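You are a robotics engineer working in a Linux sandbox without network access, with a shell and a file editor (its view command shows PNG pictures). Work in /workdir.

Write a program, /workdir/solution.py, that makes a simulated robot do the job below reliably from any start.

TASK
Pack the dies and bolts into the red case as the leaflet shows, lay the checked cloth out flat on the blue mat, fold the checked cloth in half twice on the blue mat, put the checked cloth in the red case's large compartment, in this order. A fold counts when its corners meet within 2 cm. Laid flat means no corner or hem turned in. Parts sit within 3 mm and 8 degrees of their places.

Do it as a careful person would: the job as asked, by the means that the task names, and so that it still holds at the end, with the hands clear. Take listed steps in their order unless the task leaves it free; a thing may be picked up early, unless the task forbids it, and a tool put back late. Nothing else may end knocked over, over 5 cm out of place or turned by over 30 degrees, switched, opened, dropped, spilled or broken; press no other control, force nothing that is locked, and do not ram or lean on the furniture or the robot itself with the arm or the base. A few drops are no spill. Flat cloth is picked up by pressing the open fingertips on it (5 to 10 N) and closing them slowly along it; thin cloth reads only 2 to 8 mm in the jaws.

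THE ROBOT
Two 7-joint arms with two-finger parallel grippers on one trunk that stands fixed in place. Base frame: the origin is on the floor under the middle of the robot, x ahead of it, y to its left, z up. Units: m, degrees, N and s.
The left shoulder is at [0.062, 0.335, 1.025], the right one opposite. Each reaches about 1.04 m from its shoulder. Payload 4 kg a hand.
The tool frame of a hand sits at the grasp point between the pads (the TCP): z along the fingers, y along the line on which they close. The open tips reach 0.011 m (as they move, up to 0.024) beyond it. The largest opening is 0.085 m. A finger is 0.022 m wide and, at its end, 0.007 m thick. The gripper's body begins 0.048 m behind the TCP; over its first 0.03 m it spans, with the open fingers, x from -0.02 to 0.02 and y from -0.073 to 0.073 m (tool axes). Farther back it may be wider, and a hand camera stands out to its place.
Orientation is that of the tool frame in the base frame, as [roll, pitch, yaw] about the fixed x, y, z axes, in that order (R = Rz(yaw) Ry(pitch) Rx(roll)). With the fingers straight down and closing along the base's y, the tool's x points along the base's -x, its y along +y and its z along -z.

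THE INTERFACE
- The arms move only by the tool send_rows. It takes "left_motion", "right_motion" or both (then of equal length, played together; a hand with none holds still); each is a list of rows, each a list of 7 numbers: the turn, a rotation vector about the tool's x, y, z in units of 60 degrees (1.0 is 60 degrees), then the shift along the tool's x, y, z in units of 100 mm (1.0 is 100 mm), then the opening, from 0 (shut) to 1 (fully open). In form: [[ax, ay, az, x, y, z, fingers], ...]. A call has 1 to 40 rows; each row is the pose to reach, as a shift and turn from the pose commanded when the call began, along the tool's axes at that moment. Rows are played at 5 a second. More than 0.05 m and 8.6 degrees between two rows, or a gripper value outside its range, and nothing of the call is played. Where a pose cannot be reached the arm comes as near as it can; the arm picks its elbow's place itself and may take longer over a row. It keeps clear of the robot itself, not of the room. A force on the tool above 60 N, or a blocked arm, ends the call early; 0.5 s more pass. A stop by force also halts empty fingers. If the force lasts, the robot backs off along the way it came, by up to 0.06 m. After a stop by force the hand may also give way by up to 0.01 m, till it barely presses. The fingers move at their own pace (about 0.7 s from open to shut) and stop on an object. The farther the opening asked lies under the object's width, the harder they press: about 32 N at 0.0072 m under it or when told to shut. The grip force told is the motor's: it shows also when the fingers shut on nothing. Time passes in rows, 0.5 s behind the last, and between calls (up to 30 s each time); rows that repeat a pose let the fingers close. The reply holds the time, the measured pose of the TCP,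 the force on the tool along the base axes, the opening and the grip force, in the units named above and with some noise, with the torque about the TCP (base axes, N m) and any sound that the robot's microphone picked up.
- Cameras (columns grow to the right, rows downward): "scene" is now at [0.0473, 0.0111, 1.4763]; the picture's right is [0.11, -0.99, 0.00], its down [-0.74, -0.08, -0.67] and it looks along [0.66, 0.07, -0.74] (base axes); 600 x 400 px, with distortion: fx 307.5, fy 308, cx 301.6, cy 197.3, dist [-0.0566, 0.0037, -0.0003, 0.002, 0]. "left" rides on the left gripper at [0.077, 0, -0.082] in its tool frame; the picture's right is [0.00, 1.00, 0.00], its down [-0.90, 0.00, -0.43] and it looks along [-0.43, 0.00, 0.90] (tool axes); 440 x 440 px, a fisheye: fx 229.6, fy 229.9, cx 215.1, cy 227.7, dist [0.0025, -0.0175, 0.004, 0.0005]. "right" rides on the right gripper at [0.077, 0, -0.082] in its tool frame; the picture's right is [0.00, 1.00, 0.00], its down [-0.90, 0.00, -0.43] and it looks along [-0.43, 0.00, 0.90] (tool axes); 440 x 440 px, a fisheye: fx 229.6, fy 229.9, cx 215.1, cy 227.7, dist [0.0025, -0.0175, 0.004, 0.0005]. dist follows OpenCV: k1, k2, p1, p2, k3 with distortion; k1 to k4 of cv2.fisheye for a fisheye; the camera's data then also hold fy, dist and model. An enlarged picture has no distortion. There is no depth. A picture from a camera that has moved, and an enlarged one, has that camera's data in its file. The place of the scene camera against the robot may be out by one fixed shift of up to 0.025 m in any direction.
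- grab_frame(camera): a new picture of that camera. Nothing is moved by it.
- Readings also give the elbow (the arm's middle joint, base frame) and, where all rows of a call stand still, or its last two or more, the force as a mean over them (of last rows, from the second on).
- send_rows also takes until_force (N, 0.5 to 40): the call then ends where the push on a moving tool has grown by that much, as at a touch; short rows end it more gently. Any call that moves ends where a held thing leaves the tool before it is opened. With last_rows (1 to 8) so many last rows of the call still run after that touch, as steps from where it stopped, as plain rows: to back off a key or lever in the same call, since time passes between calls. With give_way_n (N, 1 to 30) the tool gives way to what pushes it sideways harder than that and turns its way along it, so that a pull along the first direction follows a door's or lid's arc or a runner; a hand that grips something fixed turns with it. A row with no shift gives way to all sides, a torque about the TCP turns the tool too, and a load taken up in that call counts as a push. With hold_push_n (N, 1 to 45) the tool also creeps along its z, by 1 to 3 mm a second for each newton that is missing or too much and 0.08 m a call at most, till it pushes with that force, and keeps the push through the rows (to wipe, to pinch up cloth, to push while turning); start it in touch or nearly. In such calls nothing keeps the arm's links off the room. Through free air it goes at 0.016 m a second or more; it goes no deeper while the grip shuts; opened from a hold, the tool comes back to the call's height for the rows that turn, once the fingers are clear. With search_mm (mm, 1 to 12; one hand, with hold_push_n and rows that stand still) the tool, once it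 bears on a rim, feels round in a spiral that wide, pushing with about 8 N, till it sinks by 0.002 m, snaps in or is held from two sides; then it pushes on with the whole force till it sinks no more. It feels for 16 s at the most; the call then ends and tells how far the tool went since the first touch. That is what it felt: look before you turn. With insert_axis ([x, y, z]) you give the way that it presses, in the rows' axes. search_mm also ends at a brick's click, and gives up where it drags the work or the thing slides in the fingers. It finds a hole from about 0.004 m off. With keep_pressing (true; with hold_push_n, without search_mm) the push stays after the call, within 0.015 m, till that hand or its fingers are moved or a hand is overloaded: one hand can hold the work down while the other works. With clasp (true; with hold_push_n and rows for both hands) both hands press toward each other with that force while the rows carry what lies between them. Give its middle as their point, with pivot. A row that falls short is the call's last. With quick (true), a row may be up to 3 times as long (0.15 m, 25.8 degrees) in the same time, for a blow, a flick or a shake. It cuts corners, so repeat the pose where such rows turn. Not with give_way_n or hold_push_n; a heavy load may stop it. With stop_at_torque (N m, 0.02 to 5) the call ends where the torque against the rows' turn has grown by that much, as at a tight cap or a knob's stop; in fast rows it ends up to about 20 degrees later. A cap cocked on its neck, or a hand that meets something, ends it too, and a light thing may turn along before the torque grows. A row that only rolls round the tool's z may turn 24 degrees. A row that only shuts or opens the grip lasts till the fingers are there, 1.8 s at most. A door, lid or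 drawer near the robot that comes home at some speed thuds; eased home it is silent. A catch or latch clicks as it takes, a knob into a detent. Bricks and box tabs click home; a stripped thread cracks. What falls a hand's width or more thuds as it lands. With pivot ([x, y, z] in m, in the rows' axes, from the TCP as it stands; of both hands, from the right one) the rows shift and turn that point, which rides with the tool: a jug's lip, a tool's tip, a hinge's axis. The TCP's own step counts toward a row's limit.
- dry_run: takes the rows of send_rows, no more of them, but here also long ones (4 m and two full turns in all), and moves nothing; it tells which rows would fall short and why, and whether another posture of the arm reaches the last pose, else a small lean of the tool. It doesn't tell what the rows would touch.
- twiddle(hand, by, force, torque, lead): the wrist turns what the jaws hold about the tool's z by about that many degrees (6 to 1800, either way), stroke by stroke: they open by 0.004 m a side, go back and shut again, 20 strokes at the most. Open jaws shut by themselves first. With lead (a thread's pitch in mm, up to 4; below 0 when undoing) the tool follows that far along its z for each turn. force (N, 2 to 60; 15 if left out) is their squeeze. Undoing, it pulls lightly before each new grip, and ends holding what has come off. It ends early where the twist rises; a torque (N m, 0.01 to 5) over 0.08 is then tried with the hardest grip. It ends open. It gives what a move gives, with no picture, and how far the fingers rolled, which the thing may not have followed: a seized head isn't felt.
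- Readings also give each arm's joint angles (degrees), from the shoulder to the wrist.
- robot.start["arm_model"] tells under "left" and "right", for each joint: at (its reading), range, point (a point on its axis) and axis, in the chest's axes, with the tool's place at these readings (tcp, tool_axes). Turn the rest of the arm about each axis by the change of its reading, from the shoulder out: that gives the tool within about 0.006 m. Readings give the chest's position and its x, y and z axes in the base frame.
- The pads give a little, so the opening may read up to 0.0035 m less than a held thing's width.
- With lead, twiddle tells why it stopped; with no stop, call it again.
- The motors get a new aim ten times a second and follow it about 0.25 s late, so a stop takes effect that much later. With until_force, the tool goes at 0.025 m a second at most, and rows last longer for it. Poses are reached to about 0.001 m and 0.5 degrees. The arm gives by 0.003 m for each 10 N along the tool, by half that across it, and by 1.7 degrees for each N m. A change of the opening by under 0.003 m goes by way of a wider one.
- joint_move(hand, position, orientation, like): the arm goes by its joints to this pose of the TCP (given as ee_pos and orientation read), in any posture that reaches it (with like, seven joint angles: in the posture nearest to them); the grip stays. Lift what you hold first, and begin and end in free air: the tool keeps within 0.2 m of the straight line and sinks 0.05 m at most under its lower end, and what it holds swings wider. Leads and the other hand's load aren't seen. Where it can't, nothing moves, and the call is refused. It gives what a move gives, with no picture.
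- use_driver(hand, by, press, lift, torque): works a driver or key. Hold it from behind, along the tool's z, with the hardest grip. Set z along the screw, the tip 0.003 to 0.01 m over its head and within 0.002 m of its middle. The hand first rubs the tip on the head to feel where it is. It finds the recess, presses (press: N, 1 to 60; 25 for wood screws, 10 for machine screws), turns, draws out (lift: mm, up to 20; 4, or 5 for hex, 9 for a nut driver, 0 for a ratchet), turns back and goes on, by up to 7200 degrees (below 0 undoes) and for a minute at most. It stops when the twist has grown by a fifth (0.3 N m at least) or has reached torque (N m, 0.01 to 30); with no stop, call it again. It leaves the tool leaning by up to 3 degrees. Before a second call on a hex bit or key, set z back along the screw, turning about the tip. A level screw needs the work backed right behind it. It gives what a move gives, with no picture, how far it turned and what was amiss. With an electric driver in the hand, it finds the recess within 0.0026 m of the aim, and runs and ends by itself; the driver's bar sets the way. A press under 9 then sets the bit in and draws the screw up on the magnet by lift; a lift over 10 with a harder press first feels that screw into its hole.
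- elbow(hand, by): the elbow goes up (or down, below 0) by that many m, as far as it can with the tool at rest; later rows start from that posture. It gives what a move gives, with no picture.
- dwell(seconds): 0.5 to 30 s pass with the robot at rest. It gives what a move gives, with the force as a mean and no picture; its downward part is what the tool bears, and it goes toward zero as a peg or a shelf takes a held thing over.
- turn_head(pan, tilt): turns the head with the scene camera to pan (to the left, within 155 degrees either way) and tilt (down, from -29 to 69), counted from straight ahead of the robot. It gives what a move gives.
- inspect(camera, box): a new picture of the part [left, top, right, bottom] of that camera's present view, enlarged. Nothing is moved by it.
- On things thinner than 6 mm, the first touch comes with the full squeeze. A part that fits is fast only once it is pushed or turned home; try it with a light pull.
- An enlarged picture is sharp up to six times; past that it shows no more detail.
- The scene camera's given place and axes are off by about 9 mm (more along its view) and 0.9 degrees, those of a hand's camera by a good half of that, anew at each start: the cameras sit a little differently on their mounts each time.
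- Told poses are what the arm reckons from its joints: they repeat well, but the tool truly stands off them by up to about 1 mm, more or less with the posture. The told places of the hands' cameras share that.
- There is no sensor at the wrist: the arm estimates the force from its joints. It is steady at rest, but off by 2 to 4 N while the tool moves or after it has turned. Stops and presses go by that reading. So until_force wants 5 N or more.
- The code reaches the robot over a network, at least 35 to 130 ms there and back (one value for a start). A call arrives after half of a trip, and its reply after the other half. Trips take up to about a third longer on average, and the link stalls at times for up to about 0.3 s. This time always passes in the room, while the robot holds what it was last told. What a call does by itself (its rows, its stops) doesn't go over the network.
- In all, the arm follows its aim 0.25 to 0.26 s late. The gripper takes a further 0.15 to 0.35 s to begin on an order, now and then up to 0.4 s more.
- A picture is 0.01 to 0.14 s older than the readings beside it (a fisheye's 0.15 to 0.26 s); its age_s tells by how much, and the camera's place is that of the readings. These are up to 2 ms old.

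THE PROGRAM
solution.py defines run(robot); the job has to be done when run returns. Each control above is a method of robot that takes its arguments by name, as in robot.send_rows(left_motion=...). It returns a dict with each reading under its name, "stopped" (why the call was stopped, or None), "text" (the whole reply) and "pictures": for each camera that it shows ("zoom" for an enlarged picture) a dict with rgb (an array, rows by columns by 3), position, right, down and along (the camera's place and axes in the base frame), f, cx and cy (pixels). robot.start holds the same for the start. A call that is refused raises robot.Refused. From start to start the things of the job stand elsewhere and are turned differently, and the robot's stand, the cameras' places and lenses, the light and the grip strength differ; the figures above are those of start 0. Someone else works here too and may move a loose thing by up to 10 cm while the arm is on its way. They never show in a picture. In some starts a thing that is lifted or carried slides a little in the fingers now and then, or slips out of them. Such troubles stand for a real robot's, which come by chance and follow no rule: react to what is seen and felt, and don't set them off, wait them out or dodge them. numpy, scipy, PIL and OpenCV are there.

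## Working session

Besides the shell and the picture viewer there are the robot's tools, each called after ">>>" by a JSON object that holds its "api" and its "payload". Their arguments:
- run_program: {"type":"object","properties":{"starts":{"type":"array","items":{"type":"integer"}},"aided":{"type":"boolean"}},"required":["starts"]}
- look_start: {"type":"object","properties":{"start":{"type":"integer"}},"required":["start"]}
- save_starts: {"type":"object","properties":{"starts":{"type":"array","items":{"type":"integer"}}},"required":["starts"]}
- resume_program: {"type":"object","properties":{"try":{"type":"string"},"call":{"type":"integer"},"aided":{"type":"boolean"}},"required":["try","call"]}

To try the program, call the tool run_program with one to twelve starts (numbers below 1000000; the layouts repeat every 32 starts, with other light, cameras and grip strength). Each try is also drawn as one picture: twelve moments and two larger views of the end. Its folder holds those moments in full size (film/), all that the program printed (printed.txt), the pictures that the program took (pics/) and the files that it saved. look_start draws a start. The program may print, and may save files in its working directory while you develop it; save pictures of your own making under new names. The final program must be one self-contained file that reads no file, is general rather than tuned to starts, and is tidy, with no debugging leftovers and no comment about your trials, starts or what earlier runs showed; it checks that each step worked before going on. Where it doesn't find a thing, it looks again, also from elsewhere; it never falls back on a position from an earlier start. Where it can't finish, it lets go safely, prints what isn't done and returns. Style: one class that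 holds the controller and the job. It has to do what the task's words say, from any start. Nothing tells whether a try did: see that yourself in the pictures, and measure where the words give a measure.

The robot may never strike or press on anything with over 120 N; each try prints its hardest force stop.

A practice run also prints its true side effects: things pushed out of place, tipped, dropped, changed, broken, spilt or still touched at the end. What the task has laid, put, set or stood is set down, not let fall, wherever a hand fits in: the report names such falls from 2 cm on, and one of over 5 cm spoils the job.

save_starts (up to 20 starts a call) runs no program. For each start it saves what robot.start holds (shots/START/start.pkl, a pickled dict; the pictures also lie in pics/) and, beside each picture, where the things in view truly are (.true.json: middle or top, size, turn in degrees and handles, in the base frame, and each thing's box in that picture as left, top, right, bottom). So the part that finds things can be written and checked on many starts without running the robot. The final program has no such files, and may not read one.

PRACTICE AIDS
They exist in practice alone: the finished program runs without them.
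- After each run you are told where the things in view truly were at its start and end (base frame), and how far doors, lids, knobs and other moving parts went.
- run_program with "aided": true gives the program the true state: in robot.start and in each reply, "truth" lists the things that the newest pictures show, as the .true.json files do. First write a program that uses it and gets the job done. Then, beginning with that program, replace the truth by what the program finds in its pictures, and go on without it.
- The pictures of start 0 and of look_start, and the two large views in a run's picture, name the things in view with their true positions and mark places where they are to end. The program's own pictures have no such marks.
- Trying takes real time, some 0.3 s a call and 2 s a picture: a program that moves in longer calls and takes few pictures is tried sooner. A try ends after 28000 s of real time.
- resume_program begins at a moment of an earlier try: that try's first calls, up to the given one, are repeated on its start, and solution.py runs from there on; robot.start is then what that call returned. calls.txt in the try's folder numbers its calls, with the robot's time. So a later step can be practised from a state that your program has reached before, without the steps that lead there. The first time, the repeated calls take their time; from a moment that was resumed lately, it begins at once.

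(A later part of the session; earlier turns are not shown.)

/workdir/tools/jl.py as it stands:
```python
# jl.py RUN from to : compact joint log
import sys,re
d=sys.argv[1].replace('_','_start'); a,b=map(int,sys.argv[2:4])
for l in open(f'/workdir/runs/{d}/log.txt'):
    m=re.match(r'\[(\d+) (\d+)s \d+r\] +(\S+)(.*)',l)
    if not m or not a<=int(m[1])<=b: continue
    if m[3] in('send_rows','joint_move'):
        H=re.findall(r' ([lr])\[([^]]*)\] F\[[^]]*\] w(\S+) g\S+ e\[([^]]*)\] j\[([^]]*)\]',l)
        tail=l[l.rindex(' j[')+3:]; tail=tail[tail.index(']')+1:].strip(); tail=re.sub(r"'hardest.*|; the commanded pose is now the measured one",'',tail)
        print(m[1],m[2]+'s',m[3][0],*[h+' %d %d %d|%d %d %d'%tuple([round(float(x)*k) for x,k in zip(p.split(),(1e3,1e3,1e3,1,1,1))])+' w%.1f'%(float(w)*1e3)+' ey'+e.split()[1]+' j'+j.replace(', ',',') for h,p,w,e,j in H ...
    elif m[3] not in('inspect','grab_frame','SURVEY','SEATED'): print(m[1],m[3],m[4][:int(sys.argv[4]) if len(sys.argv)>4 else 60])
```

>>> {"api": "run_program", "payload": {"starts": [464,466,458,478,449,451,472,452,462,479,455,467], "aided": true}}

```text
start 464: the program ran to its end; ended at 761 s after 316 calls; force stops 0; side effects: none; picture: runs/064_start464/film.png
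truly, at the start (base frame, m): small socket die middle [0.557, 0.199, 0.753], turned -48.0 degrees; small spigot die middle [0.703, 0.174, 0.753], turned -117.0 degrees; medium socket die middle [0.72, 0.44, 0.752], turned 180.0 degrees; medium spigot die middle [0.659, 0.263, 0.752], turned 118.0 degrees; large socket die middle [0.555, 0.328, 0.753], turned -102.0 degrees; large spigot die middle [0.63, 0.431, 0.753], turned 102.0 degrees; die bolt middle [0.61, 0.308, 0.761], turned 154.0 degrees; die bolt middle [0.747, 0.266, 0.746], turned -31.0 degrees; checked cloth middle [0.828, 0.323, 0.758], its own corners [[0.821, 0.414, 0.741], [0.879, 0.381, 0.742], [0.772, 0.229, 0.743], [0.722, 0.326, 0.741]], 30% lying open; blue mat top [0.697, 0.06, 0.742], turned -90.0 degrees; red case's large compartment top [0.629, -0.245, 0.744], turned -90.0 degrees; red die case middle [0.692, -0.245, 0.752], turned -90.0 degrees
truly, at the end (base frame, m): small socket die middle [0.812, -0.184, 0.755], turned -130.0 degrees; small spigot die middle [0.753, -0.184, 0.755], turned -159.0 degrees; medium socket die middle [0.812, -0.236, 0.756], turned 39.0 degrees; medium spigot die middle [0.753, -0.236, 0.756], turned 112.0 degrees; large socket die middle [0.812, -0.298, 0.757], turned 3.0 degrees; large spigot die middle [0.753, -0.298, 0.757], turned 2.0 degrees; die bolt middle [0.782, -0.264, 0.765], turned 95.0 degrees; die bolt middle [0.783, -0.207, 0.765], turned 170.0 degrees; checked cloth middle [0.666, 0.063, 0.743], its own corners [[0.799, 0.189, 0.743], [0.798, -0.067, 0.743], [0.534, -0.072, 0.743], [0.536, 0.194, 0.743]], 98% lying open; blue mat top [0.697, 0.06, 0.742], turned -90.0 degrees; red case's large compartment top [0.629, -0.245, 0.744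], turned -90.0 degrees; red die case middle [0.692, -0.245, 0.752], turned -90.0 degrees
EXC

start 466: the program ran to its end; ended at 791 s after 339 calls; force stops 0; side effects: none; picture: runs/064_start466/film.png
truly, at the start (base frame, m): small socket die middle [0.76, 0.406, 0.751], turned 179.0 degrees; small spigot die middle [0.739, 0.215, 0.753], turned 76.0 degrees; medium socket die middle [0.724, 0.281, 0.752], turned 1.0 degrees; medium spigot die middle [0.519, 0.275, 0.752], turned -100.0 degrees; large socket die middle [0.553, 0.435, 0.753], turned 13.0 degrees; large spigot die middle [0.575, 0.113, 0.755], turned -175.0 degrees; die bolt middle [0.654, 0.207, 0.763], turned -161.0 degrees; die bolt middle [0.695, 0.445, 0.761], turned -9.0 degrees; checked cloth middle [0.839, 0.365, 0.757], its own corners [[0.802, 0.459, 0.75], [0.872, 0.425, 0.744], [0.803, 0.25, 0.741], [0.766, 0.377, 0.741]], 22% lying open; blue mat top [0.697, 0.06, 0.742], turned -90.0 degrees; red case's large compartment top [0.629, -0.245, 0.744], turned -90.0 degrees
truly, at the end (base frame, m): small socket die middle [0.812, -0.183, 0.755], turned 74.0 degrees; small spigot die middle [0.753, -0.184, 0.755], turned -39.0 degrees; medium socket die middle [0.812, -0.235, 0.756], turned -79.0 degrees; medium spigot die middle [0.753, -0.236, 0.756], turned -145.0 degrees; large socket die middle [0.812, -0.298, 0.757], turned -165.0 degrees; large spigot die middle [0.752, -0.298, 0.757], turned 147.0 degrees; die bolt middle [0.782, -0.265, 0.766], turned 163.0 degrees; checked cloth middle [0.691, 0.036, 0.744], its own corners [[0.562, 0.144, 0.743], [0.821, 0.165, 0.743], [0.823, -0.092, 0.75], [0.563, -0.094, 0.743]], 96% lying open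; blue mat top [0.697, 0.06, 0.742], turned -90.0 degrees; red case's large compartment top [0.629, -0.245, 0.744], turned -90.0 degrees; red die case middle [0.692, -0.245, 0.752], turned -90.0 degrees; leaflet middle [1.03, 0.023, 0.873], turned -90.0 degrees
EXC

start 458: the program ran to its end; ended at 791 s after 354 calls; force stops 0; side effects: none; picture: runs/064_start458/film.png
truly, at the start (base frame, m): small socket die middle [0.77, 0.423, 0.751], turned -173.0 degrees; small spigot die middle [0.54, 0.462, 0.751], turned 65.0 degrees; medium socket die middle [0.685, 0.281, 0.752], turned -1.0 degrees; medium spigot die middle [0.612, 0.355, 0.752], turned -17.0 degrees; large socket die middle [0.522, 0.399, 0.753], turned -17.0 degrees; large spigot die middle [0.663, 0.187, 0.755], turned 98.0 degrees; die bolt middle [0.595, 0.261, 0.761], turned -132.0 degrees; die bolt middle [0.691, 0.434, 0.761], turned -51.0 degrees; checked cloth middle [0.805, 0.379, 0.755], its own corners [[0.787, 0.463, 0.743], [0.849, 0.435, 0.744], [0.772, 0.26, 0.741], [0.702, 0.401, 0.744]], 30% lying open; blue mat top [0.697, 0.06, 0.742], turned -90.0 degrees; red case's large compartment top [0.629, -0.245, 0.744], turned -90.0 degrees
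truly, at the end (base frame, m): small socket die middle [0.812, -0.184, 0.755], turned 121.0 degrees; small spigot die middle [0.752, -0.184, 0.755], turned -169.0 degrees; medium socket die middle [0.812, -0.236, 0.756], turned -17.0 degrees; medium spigot die middle [0.752, -0.236, 0.756], turned -105.0 degrees; large socket die middle [0.811, -0.297, 0.757], turned 143.0 degrees; large spigot die middle [0.753, -0.297, 0.757], turned 92.0 degrees; die bolt middle [0.782, -0.265, 0.765], turned -176.0 degrees; die bolt middle [0.782, -0.208, 0.765], turned -115.0 degrees; checked cloth middle [0.699, 0.059, 0.744], its own corners [[0.57, 0.191, 0.744], [0.569, -0.069, 0.743], [0.826, -0.071, 0.753], [0.833, 0.188, 0.743]], 98% lying open; blue mat top [0.697, 0.06, 0.742], turned -90.0 degrees; red case's large compartment top [0.629, -0.245, 0.744], turned -90.0 degrees; red die case middle [0.692, -0.245, 0.752], turned -90.0 degrees
EXC

start 478: the program ran to its end; ended at 935 s after 409 calls; force stops 0; side effects: none; picture: runs/064_start478/film.png
truly, at the start (base frame, m): small socket die middle [0.704, 0.459, 0.751], turned -117.0 degrees; small spigot die middle [0.741, 0.282, 0.751], turned 76.0 degrees; medium socket die middle [0.762, 0.196, 0.754], turned 164.0 degrees; medium spigot die middle [0.541, 0.307, 0.752], turned -42.0 degrees; large socket die middle [0.548, 0.436, 0.753], turned 26.0 degrees; large spigot die middle [0.586, 0.37, 0.753], turned 7.0 degrees; die bolt middle [0.669, 0.353, 0.765], turned 69.0 degrees; die bolt middle [0.668, 0.185, 0.763], turned 135.0 degrees; checked cloth middle [0.839, 0.272, 0.758], its own corners [[0.821, 0.362, 0.748], [0.869, 0.321, 0.741], [0.783, 0.168, 0.743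], [0.77, 0.333, 0.741]], 32% lying open; blue mat top [0.697, 0.06, 0.742], turned -90.0 degrees; red case's large compartment top [0.629, -0.245, 0.744], turned -90.0 degrees
truly, at the end (base frame, m): small socket die middle [0.812, -0.179, 0.755], turned -94.0 degrees; small spigot die middle [0.753, -0.179, 0.755], turned 58.0 degrees; medium socket die middle [0.813, -0.231, 0.756], turned 163.0 degrees; medium spigot die middle [0.753, -0.232, 0.756], turned -95.0 degrees; large socket die middle [0.812, -0.293, 0.757], turned -105.0 degrees; large spigot die middle [0.753, -0.294, 0.757], turned -17.0 degrees; die bolt middle [0.783, -0.204, 0.765], turned 63.0 degrees; die bolt middle [0.784, -0.26, 0.765], turned 100.0 degrees; checked cloth middle [0.679, 0.039, 0.743], its own corners [[0.568, 0.181, 0.743], [0.819, 0.149, 0.752], [0.798, -0.106, 0.746], [0.537, -0.077, 0.743]], 97% lying open; blue mat top [0.697, 0.06, 0.742], turned -90.0 degrees; red case's large compartment top [0.629, -0.241, 0.744], turned -90.0 degrees; red die case middle [0.692, -0.241, 0.752], turned -90.0 degrees; leaflet middle [1.026, 0.026, 0.873], turned -90.0 degrees
EXC

start 449: the program ran to its end; ended at 607 s after 248 calls; force stops 0; side effects: none; picture: runs/064_start449/film.png
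truly, at the start (base frame, m): small socket die middle [0.167, 0.716, 0.751], turned -154.0 degrees; small spigot die middle [0.481, 0.532, 0.753], turned 2.0 degrees; medium socket die middle [0.358, 0.434, 0.754], turned 153.0 degrees; medium spigot die middle [0.104, 0.66, 0.752], turned 18.0 degrees; large socket die middle [0.258, 0.803, 0.753], turned 177.0 degrees; large spigot die middle [0.2, 0.635, 0.753], turned -6.0 degrees; die bolt middle [0.233, 0.566, 0.761], turned 160.0 degrees; die bolt middle [0.391, 0.56, 0.763], turned -30.0 degrees; checked cloth middle [0.35, 0.816, 0.755], its own corners [[0.283, 0.87, 0.746], [0.345, 0.889, 0.745], [0.389, 0.705, 0.741], [0.277, 0.795, 0.768]], 28% lying open; blue mat top [0.486, 0.5, 0.742], turned -45.0 degrees; red case's large compartment top [0.653, 0.236, 0.744], turned -45.0 degrees
truly, at the end (base frame, m): small socket die middle [0.739, 0.41, 0.755], turned -9.0 degrees; small spigot die middle [0.697, 0.367, 0.755], turned 8.0 degrees; medium socket die middle [0.777, 0.374, 0.756], turned 94.0 degrees; medium spigot die middle [0.735, 0.332, 0.756], turned 161.0 degrees; large socket die middle [0.821, 0.331, 0.757], turned 22.0 degrees; large spigot die middle [0.78, 0.289, 0.757], turned -149.0 degrees; die bolt middle [0.737, 0.371, 0.765], turned -174.0 degrees; die bolt middle [0.778, 0.333, 0.765], turned -19.0 degrees; checked cloth middle [0.451, 0.508, 0.743], its own corners [[0.457, 0.696, 0.743], [0.633, 0.501, 0.743], [0.446, 0.321, 0.743], [0.269, 0.513, 0.743]], 98% lying open; blue mat top [0.486, 0.5, 0.742], turned -45.0 degrees; red case's large compartment top [0.657, 0.235, 0.744], turned -44.0 degrees; red die case middle [0.7, 0.281, 0.752], turned -44.0 degrees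; leaflet middle [0.698, 0.784, 0.873], turned -26.0 degrees
EXC

start 451: the program ran to its end; ended at 874 s after 335 calls; force stops 0; side effects: none; picture: runs/064_start451/film.png
truly, at the start (base frame, m): small socket die middle [0.595, -0.172, 0.751], turned 19.0 degrees; small spigot die middle [0.677, -0.402, 0.753], turned -65.0 degrees; medium socket die middle [0.712, -0.081, 0.752], turned -159.0 degrees; medium spigot die middle [0.572, -0.36, 0.754], turned 55.0 degrees; large socket die middle [0.49, -0.336, 0.755], turned -139.0 degrees; large spigot die middle [0.645, -0.203, 0.753], turned -49.0 degrees; die bolt middle [0.696, -0.169, 0.761], turned 50.0 degrees; die bolt middle [0.654, -0.267, 0.761], turned 162.0 degrees; checked cloth middle [0.81, -0.406, 0.758], its own corners [[0.845, -0.317, 0.749], [0.862, -0.386, 0.743], [0.704, -0.448, 0.743], [0.797, -0.326, 0.741]], 30% lying open; blue mat top [0.535, -0.45, 0.742], turned -135.0 degrees; red case's large compartment top [0.272, -0.618, 0.744], turned -135.0 degrees; red die case middle [0.316, -0.663, 0.752], turned -135.0 degrees; leaflet middle [0.753, -0.76, 0.873], turned -125.0 degrees
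truly, at the end (base frame, m): small socket die middle [0.445, -0.703, 0.755], turned -42.0 degrees; small spigot die middle [0.403, -0.663, 0.755], turned -133.0 degrees; medium socket die middle [0.408, -0.741, 0.756], turned -94.0 degrees; medium spigot die middle [0.366, -0.7, 0.756], turned 7.0 degrees; large socket die middle [0.363, -0.785, 0.757], turned 148.0 degrees; large spigot die middle [0.322, -0.742, 0.757], turned -46.0 degrees; die bolt middle [0.406, -0.702, 0.765], turned -56.0 degrees; die bolt middle [0.368, -0.74, 0.765], turned 29.0 degrees; checked cloth middle [0.509, -0.454, 0.744], its own corners [[0.323, -0.463, 0.745], [0.505, -0.279, 0.743], [0.695, -0.447, 0.75], [0.516, -0.635, 0.752]], 98% lying open; blue mat top [0.535, -0.45, 0.742], turned -135.0 degrees; red case's large compartment top [0.271, -0.618, 0.744], turned -135.0 degrees; red die case middle [0.316, -0.663, 0.752], turned -135.0 degrees
EXC

start 472: the program ran to its end; ended at 631 s after 288 calls; force stops 0; side effects: none; picture: runs/064_start472/film.png
truly, at the start (base frame, m): small socket die middle [0.588, 0.481, 0.751], turned 87.0 degrees; small spigot die middle [0.729, 0.53, 0.751], turned 86.0 degrees; medium socket die middle [0.775, 0.285, 0.754], turned 89.0 degrees; medium spigot die middle [0.732, 0.398, 0.752], turned -48.0 degrees; large socket die middle [0.665, 0.207, 0.755], turned 115.0 degrees; large spigot die middle [0.599, 0.422, 0.753], turned 150.0 degrees; die bolt middle [0.647, 0.512, 0.761], turned -145.0 degrees; die bolt middle [0.558, 0.532, 0.761], turned -76.0 degrees; checked cloth middle [0.853, 0.429, 0.757], its own corners [[0.823, 0.515, 0.747], [0.883, 0.501, 0.745], [0.844, 0.3, 0.743],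 [0.748, 0.436, 0.745]], 31% lying open; blue mat top [0.697, 0.16, 0.742], turned -90.0 degrees; red case's large compartment top [0.629, -0.145, 0.744], turned -90.0 degrees; red die case middle [0.692, -0.145, 0.752], turned -90.0 degrees
truly, at the end (base frame, m): small socket die middle [0.812, -0.084, 0.755], turned -33.0 degrees; small spigot die middle [0.753, -0.084, 0.755], turned -78.0 degrees; medium socket die middle [0.812, -0.136, 0.756], turned 15.0 degrees; medium spigot die middle [0.753, -0.135, 0.756], turned -159.0 degrees; large socket die middle [0.812, -0.198, 0.757], turned 75.0 degrees; large spigot die middle [0.753, -0.198, 0.757], turned 106.0 degrees; die bolt middle [0.783, -0.163, 0.765], turned 151.0 degrees; die bolt middle [0.784, -0.109, 0.765], turned 158.0 degrees; checked cloth middle [0.659, 0.155, 0.744], its own corners [[0.536, 0.013, 0.746], [0.519, 0.276, 0.743], [0.786, 0.292, 0.743], [0.79, 0.032, 0.753]], 98% lying open; blue mat top [0.697, 0.16, 0.742], turned -90.0 degrees; red case's large compartment top [0.629, -0.145, 0.744], turned -90.0 degrees; red die case middle [0.692, -0.145, 0.752], turned -90.0 degrees
EXC

start 452: the program ran to its end; ended at 592 s after 285 calls; force stops 0; side effects: none; picture: runs/064_start452/film.png
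truly, at the start (base frame, m): small socket die middle [0.692, 0.46, 0.751], turned -163.0 degrees; small spigot die middle [0.568, 0.158, 0.753], turned 110.0 degrees; medium socket die middle [0.516, 0.31, 0.752], turned 93.0 degrees; medium spigot die middle [0.736, 0.265, 0.752], turned -91.0 degrees; large socket die middle [0.615, 0.418, 0.753], turned -166.0 degrees; large spigot die middle [0.609, 0.29, 0.753], turned 169.0 degrees; die bolt middle [0.552, 0.371, 0.761], turned 34.0 degrees; die bolt middle [0.74, 0.352, 0.761], turned -72.0 degrees; checked cloth middle [0.851, 0.351, 0.758], its own corners [[0.829, 0.436, 0.744], [0.881, 0.409, 0.743], [0.794, 0.253, 0.741], [0.768, 0.373, 0.741]], 27% lying open; blue mat top [0.697, 0.06, 0.742], turned -90.0 degrees; red case's large compartment top [0.629, -0.245, 0.744], turned -90.0 degrees; red die case middle [0.692, -0.245, 0.752], turned -90.0 degrees
truly, at the end (base frame, m): small socket die middle [0.81, -0.184, 0.755], turned 13.0 degrees; small spigot die middle [0.75, -0.184, 0.755], turned 63.0 degrees; medium socket die middle [0.808, -0.235, 0.756], turned 18.0 degrees; medium spigot die middle [0.749, -0.236, 0.756], turned 173.0 degrees; large socket die middle [0.808, -0.298, 0.757], turned 126.0 degrees; large spigot die middle [0.749, -0.298, 0.757], turned 125.0 degrees; die bolt middle [0.781, -0.209, 0.765], turned -69.0 degrees; die bolt middle [0.779, -0.264, 0.765], turned -161.0 degrees; checked cloth middle [0.701, 0.058, 0.743], its own corners [[0.57, 0.19, 0.743], [0.833, 0.189, 0.746], [0.833, -0.072, 0.745], [0.569, -0.072, 0.743]], 98% lying open; blue mat top [0.697, 0.06, 0.742], turned -90.0 degrees; red case's large compartment top [0.626, -0.245, 0.744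], turned -90.0 degrees; red die case middle [0.689, -0.245, 0.752], turned -90.0 degrees
EXC

start 462: the program ran to its end; ended at 792 s after 360 calls; force stops 0; side effects: none; picture: runs/064_start462/film.png
truly, at the start (base frame, m): small socket die middle [0.721, 0.234, 0.753], turned -137.0 degrees; small spigot die middle [0.597, 0.376, 0.751], turned 114.0 degrees; medium socket die middle [0.657, 0.446, 0.752], turned -139.0 degrees; medium spigot die middle [0.771, 0.403, 0.752], turned -63.0 degrees; large socket die middle [0.668, 0.078, 0.755], turned -157.0 degrees; large spigot die middle [0.624, 0.294, 0.753], turned 33.0 degrees; die bolt middle [0.668, 0.135, 0.763], turned -122.0 degrees; die bolt middle [0.523, 0.292, 0.761], turned -179.0 degrees; checked cloth middle [0.835, 0.364, 0.755], its own corners [[0.8, 0.456, 0.744], [0.867, 0.428, 0.745], [0.812, 0.236, 0.743], [0.796, 0.405, 0.741]], 22% lying open; blue mat top [0.697, 0.06, 0.742], turned -90.0 degrees; red case's large compartment top [0.629, -0.245, 0.744], turned -90.0 degrees; red die case middle [0.692, -0.245, 0.752], turned -90.0 degrees
truly, at the end (base frame, m): small socket die middle [0.813, -0.183, 0.755], turned 72.0 degrees; small spigot die middle [0.754, -0.183, 0.755], turned -36.0 degrees; medium socket die middle [0.811, -0.236, 0.756], turned 66.0 degrees; medium spigot die middle [0.753, -0.236, 0.756], turned -124.0 degrees; large socket die middle [0.812, -0.298, 0.757], turned -178.0 degrees; large spigot die middle [0.752, -0.297, 0.757], turned -41.0 degrees; die bolt middle [0.784, -0.263, 0.765], turned -154.0 degrees; die bolt middle [0.783, -0.208, 0.765], turned 172.0 degrees; checked cloth middle [0.655, 0.076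, 0.744], its own corners [[0.794, -0.033, 0.752], [0.537, -0.066, 0.746], [0.516, 0.194, 0.743], [0.776, 0.21, 0.744]], 94% lying open; blue mat top [0.697, 0.06, 0.742], turned -90.0 degrees; red case's large compartment top [0.629, -0.245, 0.744], turned -90.0 degrees; red die case middle [0.692, -0.245, 0.752], turned -90.0 degrees; leaflet middle [1.0, -0.02, 0.873], turned -90.0 degrees
EXC

start 479: the program ran to its end; ended at 1661 s after 632 calls; force stops 0; side effects: none; picture: runs/064_start479/film.png
truly, at the start (base frame, m): small socket die middle [0.592, 0.407, 0.751], turned 93.0 degrees; small spigot die middle [0.743, 0.113, 0.753], turned -1.0 degrees; medium socket die middle [0.581, 0.355, 0.752], turned -95.0 degrees; medium spigot die middle [0.644, 0.247, 0.753], turned 115.0 degrees; large socket die middle [0.499, 0.439, 0.753], turned 64.0 degrees; large spigot die middle [0.569, 0.126, 0.755], turned -131.0 degrees; die bolt middle [0.748, 0.274, 0.761], turned 23.0 degrees; die bolt middle [0.584, 0.454, 0.761], turned -6.0 degrees; checked cloth middle [0.821, 0.282, 0.756], its own corners [[0.828, 0.369, 0.746], [0.877, 0.321, 0.746], [0.741, 0.187, 0.743], [0.778, 0.346, 0.741]], 26% lying open; blue mat top [0.697, 0.06, 0.742], turned -90.0 degrees; red case's large compartment top [0.629, -0.245, 0.744], turned -90.0 degrees; red die case middle [0.692, -0.245, 0.752], turned -90.0 degrees
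truly, at the end (base frame, m): small socket die middle [0.812, -0.182, 0.755], turned -133.0 degrees; small spigot die middle [0.752, -0.183, 0.755], turned -37.0 degrees; medium socket die middle [0.812, -0.234, 0.756], turned 130.0 degrees; medium spigot die middle [0.753, -0.235, 0.756], turned 80.0 degrees; large socket die middle [0.812, -0.296, 0.757], turned -130.0 degrees; large spigot die middle [0.752, -0.297, 0.757], turned -168.0 degrees; die bolt middle [0.748, 0.274, 0.761], turned 23.0 degrees; die bolt middle [0.783, -0.265, 0.765], turned 178.0 degrees; checked cloth middle [0.821, 0.282, 0.755], its own corners [[0.828, 0.37, 0.747], [0.877, 0.321, 0.746], [0.741, 0.187, 0.743], [0.776, 0.346, 0.741]], 26% lying open; blue mat top [0.697, 0.06, 0.742], turned -90.0 degrees; red case's large compartment top [0.629, -0.245, 0.744], turned -90.0 degrees; red die case middle [0.692, -0.245, 0.752], turned -90.0 degrees
Stopped because an arm is held up (stopped in row 5 (left hand): the arm was blocked (upper arm on something outside); the commanded pose is now the measured one).  Not done: packing the dies and bolts; spreading, folding and stowing the cloth.

start 455: the program ran to its end; ended at 659 s after 287 calls; force stops 0; side effects: none; picture: runs/064_start455/film.png
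truly, at the start (base frame, m): small socket die middle [0.731, 0.3, 0.751], turned -147.0 degrees; small spigot die middle [0.557, 0.25, 0.752], turned -169.0 degrees; medium socket die middle [0.696, 0.134, 0.754], turned -175.0 degrees; medium spigot die middle [0.696, 0.229, 0.754], turned 180.0 degrees; large socket die middle [0.619, 0.326, 0.753], turned -88.0 degrees; large spigot die middle [0.686, 0.441, 0.753], turned -125.0 degrees; die bolt middle [0.581, 0.453, 0.761], turned -49.0 degrees; die bolt middle [0.508, 0.212, 0.761], turned -26.0 degrees; checked cloth middle [0.849, 0.273, 0.757], its own corners [[0.819, 0.361, 0.743], [0.884, 0.325, 0.744], [0.816, 0.166, 0.743], [0.758, 0.283, 0.746]], 29% lying open; blue mat top [0.697, 0.06, 0.742], turned -90.0 degrees; red case's large compartment top [0.629, -0.245, 0.744], turned -90.0 degrees; red die case middle [0.692, -0.245, 0.752], turned -90.0 degrees
truly, at the end (base frame, m): small socket die middle [0.813, -0.183, 0.755], turned 61.0 degrees; small spigot die middle [0.752, -0.184, 0.755], turned 141.0 degrees; medium socket die middle [0.811, -0.236, 0.756], turned 156.0 degrees; medium spigot die middle [0.752, -0.236, 0.756], turned 177.0 degrees; large socket die middle [0.812, -0.297, 0.757], turned -134.0 degrees; large spigot die middle [0.753, -0.298, 0.757], turned 103.0 degrees; die bolt middle [0.783, -0.208, 0.765], turned -143.0 degrees; die bolt middle [0.782, -0.265, 0.765], turned -85.0 degrees; checked cloth middle [0.668, 0.038, 0.743], its own corners [[0.795, 0.177, 0.748], [0.537, 0.163, 0.748], [0.541, -0.098, 0.743], [0.802, -0.081, 0.743]], 98% lying open; blue mat top [0.697, 0.06, 0.742], turned -90.0 degrees; red case's large compartment top [0.629, -0.245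, 0.744], turned -90.0 degrees; red die case middle [0.692, -0.245, 0.752], turned -90.0 degrees; leaflet middle [1.035, -0.006, 0.873], turned -107.0 degrees
EXC

start 467: the program ran to its end; ended at 1257 s after 524 calls; force stops 0; side effects: dc cloth on the floor; picture: runs/064_start467/film.png
truly, at the start (base frame, m): small socket die middle [0.552, 0.272, 0.751], turned -146.0 degrees; small spigot die middle [0.67, 0.214, 0.753], turned -39.0 degrees; medium socket die middle [0.661, 0.447, 0.752], turned -75.0 degrees; medium spigot die middle [0.739, 0.26, 0.752], turned -175.0 degrees; large socket die middle [0.554, 0.43, 0.753], turned 38.0 degrees; large spigot die middle [0.589, 0.362, 0.753], turned -172.0 degrees; die bolt middle [0.54, 0.339, 0.761], turned -66.0 degrees; die bolt middle [0.739, 0.351, 0.761], turned 126.0 degrees; checked cloth middle [0.824, 0.358, 0.757], its own corners [[0.784, 0.429, 0.742], [0.849, 0.425, 0.744], [0.789, 0.257, 0.741], [0.74, 0.379, 0.741]], 26% lying open; blue mat top [0.697, 0.06, 0.742], turned -90.0 degrees; red case's large compartment top [0.629, -0.245, 0.744], turned -90.0 degrees
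truly, at the end (base frame, m): small socket die middle [0.814, -0.188, 0.755], turned 115.0 degrees; small spigot die middle [0.755, -0.187, 0.755], turned -85.0 degrees; medium socket die middle [0.813, -0.24, 0.756], turned 161.0 degrees; medium spigot die middle [0.753, -0.238, 0.756], turned 100.0 degrees; large socket die middle [0.81, -0.303, 0.757], turned -125.0 degrees; large spigot die middle [0.751, -0.3, 0.757], turned 37.0 degrees; die bolt middle [0.784, -0.212, 0.765], turned 104.0 degrees; die bolt middle [0.781, -0.268, 0.766], turned 51.0 degrees; checked cloth middle [0.442, 0.211, 0.012], its own corners [[0.46, 0.19, 0.001], [0.451, 0.23, 0.0], [0.527, 0.159, 0.001], [0.306, 0.181, 0.02]], 31% lying open; blue mat top [0.697, 0.06, 0.742], turned -90.0 degrees; red case's large compartment top [0.629, -0.244, 0.744], turned -92.0 degrees; red die case middle [0.692, -0.246, 0.752], turned -92.0 degrees; leaflet middle [1.029, -0.056, 0.873], turned -84.0 degrees
```

```bash
cd /workdir/tools; for n in 464 449 462; do tail -7 ../runs/064_start$n/log.txt | grep -v '\^\^' | cut -c1-160| tail -4; done; for f in ../runs/064_*/log.txt; do echo -n "${f:17:3}: "; grep -c "leant\|blocked" $f | tr '\n' ' '; grep TROUBLE $f | cut -c1-90 | head -3 | paste -sd'|'; done; grep -h "PAIR\|TROUBLE\|] CLOTH\|SMOOTH\|TRAIL\|WIPE\|PINCH\|SPAN" ../runs/064_start467/log.txt | sed 's/\[array.*//; s/\[\[.*//; s/^\[\([0-9]*\) [^]]*\]/\1/; s/\(\.[0-9][0-9][0-9]\)[0-9]*/\1/g' | cut -c1-34 | paste -sd'|'
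```

```text
  File "solution.py", line 1512, in curls
    views = cloth, self.look_at_cloth(slant=40) or cloth
TypeError: C.look_at_cloth() got an unexpected keyword argument 'slant'

  File "solution.py", line 1512, in curls
    views = cloth, self.look_at_cloth(slant=40) or cloth
TypeError: C.look_at_cloth() got an unexpected keyword argument 'slant'

  File "solution.py", line 1512, in curls
    views = cloth, self.look_at_cloth(slant=40) or cloth
TypeError: C.look_at_cloth() got an unexpected keyword argument 'slant'

449: 4 
451: 0 
452: 0 
455: 0 
458: 0 
462: 0 
464: 3 
466: 0 
467: 0 [473 1159s 3529r] TROUBLE there is no room for the arms|[499 1213s 3649r] TROUBLE the cloth is not to be found|[519 1246s 3691r] TROUBLE the cloth is not to be found
472: 0 
478: 0 
479: 18 [267 714s 1317r] TROUBLE the bolt does not go into its place|[387 1118s 2077r] TROUBLE an arm is held up (stopped in row 15 (left hand): the arm was bl|[418 1181s 2177r] TROUBLE an arm is held up (stopped in row 8 (left hand): the arm was blo
274 CLOTH None |276 TRAIL [0.127 0.28 ]|279 PINCH True [0.002]|284 CLOTH 0.020 |284 PAIR 0.614 311.287 90 |287 PINCH False [0.002, 0.000]|290 CLOTH 0.019 |290 PAIR 0.531 179.842 90 |293 PINCH True [0.002, 0.002]|304 SPAN 0.179 [0.002, 0.002]|312 CLOTH 0.033 |312 PAIR 0.864 211.637 90 |316 PINCH False [0.0, 0.002]|319 CLOTH 0.029 |319 PAIR 0.990 140.716 90 |322 PINCH True [0.002, 0.002]|324 SPAN 0.173 [0.002, 0.001]|329 CLOTH 0.035 |329 PAIR 0.735 317.676 90 |333 PINCH True [0.002, 0.001]|335 SPAN 0.170 [0.002, 0.001]|340 CLOTH 0.050 |340 PAIR 0.15 276.717 90 |343 PINCH True [0.002, 0.001]|346 SPAN 0.206 [0.002, 0.001]|351 CLOTH 0.053 |351 PAIR 1.0 129.918 90 |354 PINCH True [0.002, 0.002]|356 SPAN 0.220 [0.002, 0.002]|361 CLOTH 0.056 |361 PAIR 0.7 147.602 90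 |364 PINCH True [0.003, 0.002]|366 SPAN 0.184 [0.002, 0.002]|371 CLOTH 0.052 |371 PAIR 0.7 129.359 90 |374 PINCH True [0.002, 0.001]|376 SPAN 0.180 [0.002, 0.001]|381 CLOTH 0.051 |381 PAIR 0.993 405.472 90 |384 PINCH True [0.002, 0.002]|386 SPAN 0.189 [0.002, 0.002]|392 CLOTH 0.057 |392 SMOOTH 25.5 [-0.016  0.036]|398 CLOTH 0.061 |398 SMOOTH 24.0 [-0.006  0.014]|404 CLOTH 0.062 |404 PAIR 1.0 133.256 90 |407 PINCH True [0.002, 0.001]|409 SPAN 0.195 [0.002, 0.002]|414 CLOTH 0.060 |414 SMOOTH 27.0 [-0.010  0.029]|420 CLOTH 0.063 |420 SMOOTH 27.0 [-0.005  0.014]|427 CLOTH 0.063 |427 PAIR 0.7 131.419 90 |430 PINCH True [0.002, 0.001]|432 SPAN 0.196 [0.002, 0.001]|437 CLOTH 0.061 |437 PAIR 0.7 128.794 90 |440 PINCH True [0.002, 0.001]|442 SPAN 0.151 [0.002, 0.001]|458 CLOTH 0.052 |458 PAIR 1.0 329.483 90 |462 PINCH True [0.002, 0.001]|472 SPAN 0.199 [0.002, 0.001]|473 TROUBLE there is no room for t|483 CLOTH None |499 TROUBLE the cloth is not to be|505 CLOTH None |519 TROUBLE the cloth is not to be
```

```bash
cd /workdir/tools; python3 jl.py 064_467 440 477 215 | grep -v "^44[5-9]\|^45[0-7]" | sed 's/ w[0-9.]* / /g'; echo; for n in 449 464; do k=$(grep -m1 "leant\|blocked" ../runs/064_start$n/log.txt | cut -d' ' -f1 | tr -d '['); python3 jl.py 064_$n $((k-2)) $((k+1)) 260| sed 's/ w[0-9.]* / /g'; done
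```

```text
440 1087s s l 104 101 33|-2 18 0 ey0.24 j6,68,-25,48,34,52,-29 r 95 -36 34|-1 30 0 ey-0.23 j24,71,-23,45,51,48,-59 
440 PINCH  True [0.002, 0.0016]
440 CARRY  [[-1, 24, 0], [1, 24, -12]] [[-1, 24, 12], [1, 24, 0]]
441 1091s s l -166 71 307|1 24 -12 ey0.29 j-8,14,-37,100,12,42,-32 r -165 -68 306|1 24 0 ey-0.33 j20,28,-36,81,38,64,-63 
442 1092s s l -166 80 308|1 24 -12 ey0.3 j-10,14,-38,100,11,42,-30 r -166 -77 306|1 24 0 ey-0.34 j18,27,-38,83,39,64,-63 stopped in row 5 (left hand): the force on the tool changed by as much as was asked; the commanded pose now li
442 SPAN  0.15177484340067673 [0.002, 0.0016]
442 CARRY  [[1, 12, 0], [1, 36, 0], [1, 12, 0], [1, 12, 0], [1, 24, 0]] [[1, 24, 0], [1, 24, 0], [1, 24, 0], [1, 24, 0], [1, 24, 12]]
442 TIGHT  0.002 1
443 1095s j l -166 79 307|1 24 -12 ey0.27 j3,12,-21,101,4,41,-23 
444 1096s j l -166 79 307|1 24 -12 ey0.26 j15,10,-7,101,-2,41,-18 
458 CLOTH  0.0521 [[-0.125, -0.076, 0.003], [0.077, -0.108, 0.015], [0.129, 0.102, 0.003], [-0.13, 0.087, 0.003]] (0.74, 0.766)
458 PAIR  1.0 329.48371197712004 90 [array([-0.1019,  0.0656]), array([0.107 , 0.0786])] [array([-266.6321,   12.    ]), array([63.3679, 48.    ])]
459 1131s j r -317 -514 201|0 0 0 ey-0.45 j-34,13,-15,114,4,54,17 
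460 1136s s l -102 60 32|94 12 0 ey0.18 j16,59,-23,69,33,66,-140 r 98 59 28|63 48 0 ey-0.35 j7,83,-51,45,22,28,45 
461 1139s s l -87 60 29|93 12 0 ey0.18 j16,61,-23,65,33,68,-138 r 93 72 28|63 49 0 ey-0.34 j8,83,-51,46,21,26,45 
462 1140s s l -87 61 38|93 12 0 ey0.18 j16,60,-23,64,32,69,-138 r 90 74 31|63 48 0 ey-0.34 j8,83,-51,45,21,26,44 
462 PINCH  True [0.002, 0.0016]
462 CARRY  [[93, 0, 0], [69, 0, 0], [45, 12, 0], [20, 36, 0], [-4, 24, 0]] [[63, 36, 0], [39, 24, 0], [15, 36, 0], [-10, 24, 0], [-34, 12, 0]]
462 TIGHT  -0.041 1
463 1142s j l -87 61 38|93 12 0 ey0.15 j20,58,-12,65,23,66,-132 
464 1144s j l -87 62 38|93 12 0 ey0.11 j27,58,2,65,10,64,-124 
465 1145s s l -113 36 134|93 8 0 ey0.13 j28,47,0,67,7,70,-123 r 63 45 131|63 44 0 ey-0.36 j6,68,-46,53,20,34,36 
465 TIGHT  -0.037 1
466 1147s s l -138 14 232|94 3 0 ey0.15 j28,39,-1,64,3,79,-123 r 37 16 230|63 39 0 ey-0.37 j5,58,-46,53,18,46,32 
466 TIGHT  -0.037 1
467 1148s s l -162 4 303|87 0 0 ey0.17 j27,34,-5,60,3,86,-119 r 10 -15 306|58 33 0 ey-0.36 j8,49,-41,50,18,58,23 
467 TIGHT  -0.036 1
468 1150s s l -176 39 305|63 3 0 ey0.2 j23,30,-10,68,8,83,-95 r -24 -46 305|33 27 0 ey-0.33 j14,40,-30,60,23,57,-9 
468 TIGHT  -0.036 1
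469 1152s s l -180 65 304|40 17 0 ey0.2 j27,23,-11,80,22,74,-82 r -72 -71 305|10 34 0 ey-0.3 j29,28,-11,80,29,45,-43 
469 TIGHT  -0.036 1
470 1154s s l -179 80 305|20 36 0 ey0.23 j24,15,-21,102,46,56,-88 r -111 -84 306|-10 24 0 ey-0.27 j35,30,-7,71,24,65,-58 
471 1155s s l -160 92 306|-4 24 0 ey0.3 j-8,18,-45,96,31,53,-44 r -167 -88 305|-34 12 0 ey-0.26 j37,32,-5,64,14,80,-76 
472 1157s s l -160 100 306|-4 24 0 ey0.3 j-10,18,-45,96,30,52,-42 r -167 -97 306|-33 12 0 ey-0.27 j36,31,-5,66,14,79,-75 stopped in row 5 (right hand): the force on the tool changed by as much as was asked; the commanded pose now l
472 SPAN  0.1991278096828711 [0.002, 0.0016]
472 CARRY  [[-4, 12, 0], [-4, 36, 12], [-4, 36, 12], [-4, 24, 0], [-4, 12, 0]] [[-34, 36, 0], [-34, 12, 0], [-34, 12, 0], [-34, 24, 12], [-19, 36, 0]]
472 TIGHT  -0.062 0
472 TIGHT  -0.052 0
472 TIGHT  -0.052 0
473 1159s s l -227 97 305|-3 15 0 ey0.3 j-10,15,-47,97,22,62,-40 r -233 -90 305|-34 30 0 ey-0.25 j54,25,0,83,31,75,-98 
473 TIGHT  -0.052 0
473 TROUBLE  there is no room for the arms
474 1170s s l -228 97 34|-3 15 0 ey0.21 j16,38,-16,121,64,18,-85 r -233 -90 34|-34 30 0 ey-0.13 j59,48,6,101,42,39,-123 
475 1173s s l -228 97 74|-3 15 0 ey0.24 j9,34,-26,119,54,26,-74 r -233 -90 74|-34 30 0 ey-0.15 j58,43,5,100,40,44,-119 
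475 TIGHT  -0.005 1
476 1175s s r -259 -217 137|-24 21 0 ey-0.3 j38,22,-1,120,36,33,-92 
477 1178s s r -317 -514 201|0 0 0 ey-0.5 j-57,18,-44,113,15,55,6 

230 551s s l 54 -119 308|-89 -24 12 ey-0.03 j6,42,13,51,18,95,51 r -131 -125 310|-75 -24 36 ey-0.31 j42,45,-10,54,-25,51,-74 stopped in row 9 (right hand): the force on the tool changed by as much as was asked; the commanded pose now l
230 SPAN  0.17800465207951544 [0.0024, 0.0015]
230 CARRY  [[-89, -24, 24], [-89, -12, 12], [-89, -24, 12], [-89, -12, 0], [-74, 24, 0]] [[-74, -24, 36], [-59, -12, 36], [-59, -12, 36], [-59, -12, 36], [-14, 36, 12]]
231 558s s l 46 124 36|-75 24 1 ey0.31 j-70,46,-24,108,-16,26,97 r -122 114 34|-14 36 12 ey-0.04 j83,74,15,40,7,34,-53 
231 UNDO 
232 566s s l 78 131 27|-75 24 0 ey0.31 j-68,49,-22,100,-14,31,95 r -150 120 30|-14 36 12 ey-0.03 j86,70,17,49,8,29,-56 {'the left upper arm leant on something, up to 14 N': ''}
233 568s s l 80 132 64|-74 24 0 ey0.3 j-69,45,-22,100,-14,35,94 r -157 111 36|-13 34 10 ey-0.03 j86,69,17,49,8,32,-54 stopped in row 1 (right hand): the arm was blocked (hand on the other arm) {'the left upper arm leant on somet
79 165s j l -308 271 201|0 0 0 ey0.27 j4,11,6,116,-2,54,2 
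80 167s j l -308 270 200|0 0 0 ey0.22 j36,12,44,117,-11,54,14 
81 172s s l -142 269 82|-46 24 0 ey0.38 j-24,37,-16,111,-29,22,84 r -309 -510 201|0 0 0 ey-0.48 j-48,16,-34,112,11,55,8 {'the left upper arm leant on something, up to 9 N': ''}
82 CLOSE  large socket die [-0.1417  0.2683  0.    ] [0. 0. 1.] [0.67, 0.67]
```

```bash
cd /workdir/tools; cat ../src/30_see.py | sed -n '/def merit/,$p'; grep -v "send_rows\|joint_move\|inspect\|TRUE" ../runs/064_start479/log.txt | awk '{n=substr($1,2)+0} n>=185 && n<=390' | sed 's/^\[\([0-9]*\) [^]]*\]/\1/' | cut -c1-110 | head -42
```

```text
    def merit(self, seen):
        """How far a sighting is to be trusted.  A small shape fits by chance more easily, and so
        does a toppled one among the edges of the case."""
        let_down = sum(other.shape == seen.shape and length(other.base - seen.base) < 0.015
                       for other in self.mirages)
        doubtful = seen.axis[Z] < 0.9 and self.floor_at(seen.base[:2]) > MAT_TOP
        return seen.support + 12 * (seen.shape.radius - BOLT.radius) - 0.1 * (let_down + doubtful)

    def add_parts(self, pictures, ground, kinds, least=0.33):
        """Adds missing parts of some kinds (shape, axis), as seen on a stretch of ground, to the
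        loose ones: the best sightings that do not rule each other out."""
        def missing(shape):
            return sum(seen.shape == shape for seen in self.loose) < len(self.waiting_seats(shape))

        found = [seen for shape, axis in kinds if missing(shape)
                 for seen in self.sightings_of(pictures, ground, shape, axis)]
        for seen in sorted(found, key=self.merit, reverse=True):
            free = all(length(spot_of(seen) - spot_of(other)) > 0.9 * (seen.shape.radius + other.shape.radius)
                       for other in self.loose + self.packed_parts())
            likely = min(seen.support, self.merit(seen)) > least and self.is_genuine(pictures, seen)
            if likely and free and missing(seen.shape):
                self.loose.append(seen)

    def packed_parts(self):
        return [Sighting(seat.shape, self.in_case(seat.place, CASE_FLOOR), UP, 1) for seat in self.packed]

    def survey(self, spots, wanted=None, least=0.33):
        """Looks over the table round some spots for the parts, and for what else lies in the way.

        A wanted shape that is not seen standing is also looked for toppled."""
        half = np.array([0.17, 0.15])
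        turn = self.chance.uniform(-40, 40) if self.setbacks else 0
        pictures = [picture for spot in spots for picture in self.look_twice(spot, half, turn)]
        ground = np.vstack([level_grid(np.round(spot, 2), half, 0.002).reshape(-1, 2) for spot in spots])
        ground = np.unique(ground[ground[:, X] > self.front_edge + 0.004].round(3), axis=0)
        self.add_parts(pictures, ground, [(shape, UP) for shape in SHAPES])
        if wanted and all(seen.shape != wanted for seen in self.loose):
            self.add_parts(pictures, ground, [(wanted, axis) for axis in self.resting_axes(wanted)], least)
        self.note("SURVEY", *[f"{s.shape.name} {s.base.round(3)} {s.axis.round(1) if s.axis[Z] < .9 else ''} {s.support:.2f};" for s in self.loose])
        return pictures, ground

    def map_table(self):
        """Finds the parts, the heap of cloth, and whatever else of steel stands among them."""
        self.loose = []
        pictures, ground = self.survey(SEARCH_SPOTS[:3])
        steel = ground[self.steel_at(pictures, at_height(ground, 0.018))][::3]
        for seen in self.loose:
            steel = steel[length(steel - seen.base[:2]) > seen.shape.radius + 0.012]
        self.fixtures = steel
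        self.heap = np.vstack([self.heap_in(picture) for picture in pictures[::2]])

    def find_part(self, shape):
        """A loose part of this shape, the nearest to the case; looked for where it is not known."""
        spots = [self.lost_at, *SEARCH_SPOTS, *self.in_case([(0.05, 0), (-0.07, -0.1)])[:, :2]]
        for least, spot in [*itertools.product((0.33, 0.24), spots), (None, None)]:
            known = [seen for seen in self.loose if seen.shape == shape]
            if known:
                return min(known, key=lambda seen: length(seen.base[:2] - self.case[:2]))
            if least:
                self.survey([spot], shape, least)
        raise RuntimeError(f"the {shape.name} is not to be found")
186 LOWER [ 0.0002 -0.0007 -0.0003]
187 MOVE bolt 12.0 right [-0.0948 -0.05    0.0584 47.6332 24.      0.      0.029 ] [ 0.0838 -0.3247  0.0604 20
192 CLOSE bolt [-0.0915 -0.0473  0.002 ] [ 0. -0.  1.] [0.55, 0.55]
198 HOLD [-0.0015 -0.0005  0.002 ] [ 0.  -0.1  0. ] 0.41
201 SEAT [-0.004  -0.3049  0.      0.0547] 0.48
203 LOWER [ 0.     -0.0004 -0.0027]
204 SEATED bolt [0. 0. 0.] 0.28 0.23
209 SURVEY bolt [-0.012 -0.209  0.006] [ 1.  -0.3  0.1] 0.35;
209 MOVE bolt 370.0 right [  0.0254  -0.2194   0.0399 -15.      12.       0.       0.029 ] [ -0.1262  -0.0288 
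211 CLOSE bolt [ 0.0165 -0.2122  0.0078] [-0.9943 -0.0213  0.1041] [0.28, 0.42]
211 MOVE bolt 111.0 left [-0.0346 -0.2133  0.0281  1.2257 48.      0.      0.029 ] [ -0.0854  -0.0352   0.055 
213 CLOSE bolt [-0.0185 -0.2158  0.0078] [ 0.9946 -0.0028  0.1041] [0.17, 0.31]
217 SURVEY
221 SURVEY bolt [-0.03   0.297  0.001] [0.  1.  0.1] 0.42;
221 MOVE bolt 455.0 left [-0.0301  0.3346  0.0263 90.     18.      0.      0.029 ] [  -0.1259   -0.067     0.0
223 CLOSE bolt [-0.0305  0.3389  0.0038] [-0.0002 -0.9946  0.1041] [0.23, 0.34]
227 SURVEY bolt [0.06  0.26  0.006] [-0.3 -1.   0.1] 0.37;
227 MOVE bolt 275.0 left [   0.0484    0.2171    0.0262 -105.      -30.        0.        0.029 ] [-0.1068 -0.0
229 CLOSE bolt [0.0449 0.2209 0.0038] [0.5664 0.8175 0.1041] [0.22, 0.25]
233 SURVEY bolt [0.008 0.282 0.002] [-0.3 -1.   0.1] 0.36;
233 MOVE bolt 276.0 right [-0.0058  0.2281  0.0213 75.     60.      0.      0.029 ] [ -0.103   -0.0389   0.059
233 TIGHT 0.0 1
234 TIGHT 0.0 1
235 TIGHT 0.0 1
239 CLOSE bolt [0.0015 0.2407 0.0038] [-0.0071  0.9945  0.1041] [0.29, 0.33]
243 SURVEY
247 SURVEY bolt [0.048 0.213 0.04 ] [ 0.  0. -1.] 0.36;
247 MOVE bolt 478.0 right [ 0.032   0.2101  0.0213 11.6965 60.      0.      0.029 ] [ -0.093   -0.0311   0.024
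249 CLOSE bolt [0.0516 0.2144 0.    ] [0. 0. 1.] [0.22, 0.33]
255 SURVEY bolt [-0.014  0.317  0.046] [ 0.  0. -1.] 0.33;
255 MOVE bolt 509.0 left [ -0.0135   0.3097   0.0258 -86.114  -36.       0.       0.029 ] [ -0.093   -0.0673  
257 CLOSE bolt [-0.0177  0.3146  0.    ] [0. 0. 1.] [0.37, 0.45]
257 MOVE bolt 85.0 left [ -0.0203   0.3152   0.0564 -11.346   24.       0.       0.029 ] [  -0.0916   -0.0457 
259 CLOSE bolt [-0.011   0.3138  0.043 ] [ 0.  0. -1.] [0.34, 0.39]
259 MOVE bolt 512.0 left [-0.0138  0.2996  0.0228 78.5378 54.      0.      0.029 ] [ -0.093   -0.0666   0.0223
259 TIGHT 0.0 1
263 CLOSE bolt [-0.0146  0.3079  0.    ] [0. 0. 1.] [0.24, 0.42]
263 MOVE bolt 88.0 left [-0.0169  0.3033  0.0562 63.0145 30.      0.      0.029 ] [-0.0982 -0.0479  0.0582 -0.
265 CLOSE bolt [-0.0133  0.3154  0.043 ] [ 0.  0. -1.] [0.37, 0.46]
265 MOVE bolt 522.0 left [-0.0162  0.3012  0.0228 78.7015 54.      0.      0.029 ] [ -0.093   -0.0666   0.0223
267 CLOSE bolt [-0.0154  0.3081  0.    ] [0. 0. 1.] [0.21, 0.43]
267 TROUBLE the bolt does not go into its place
```

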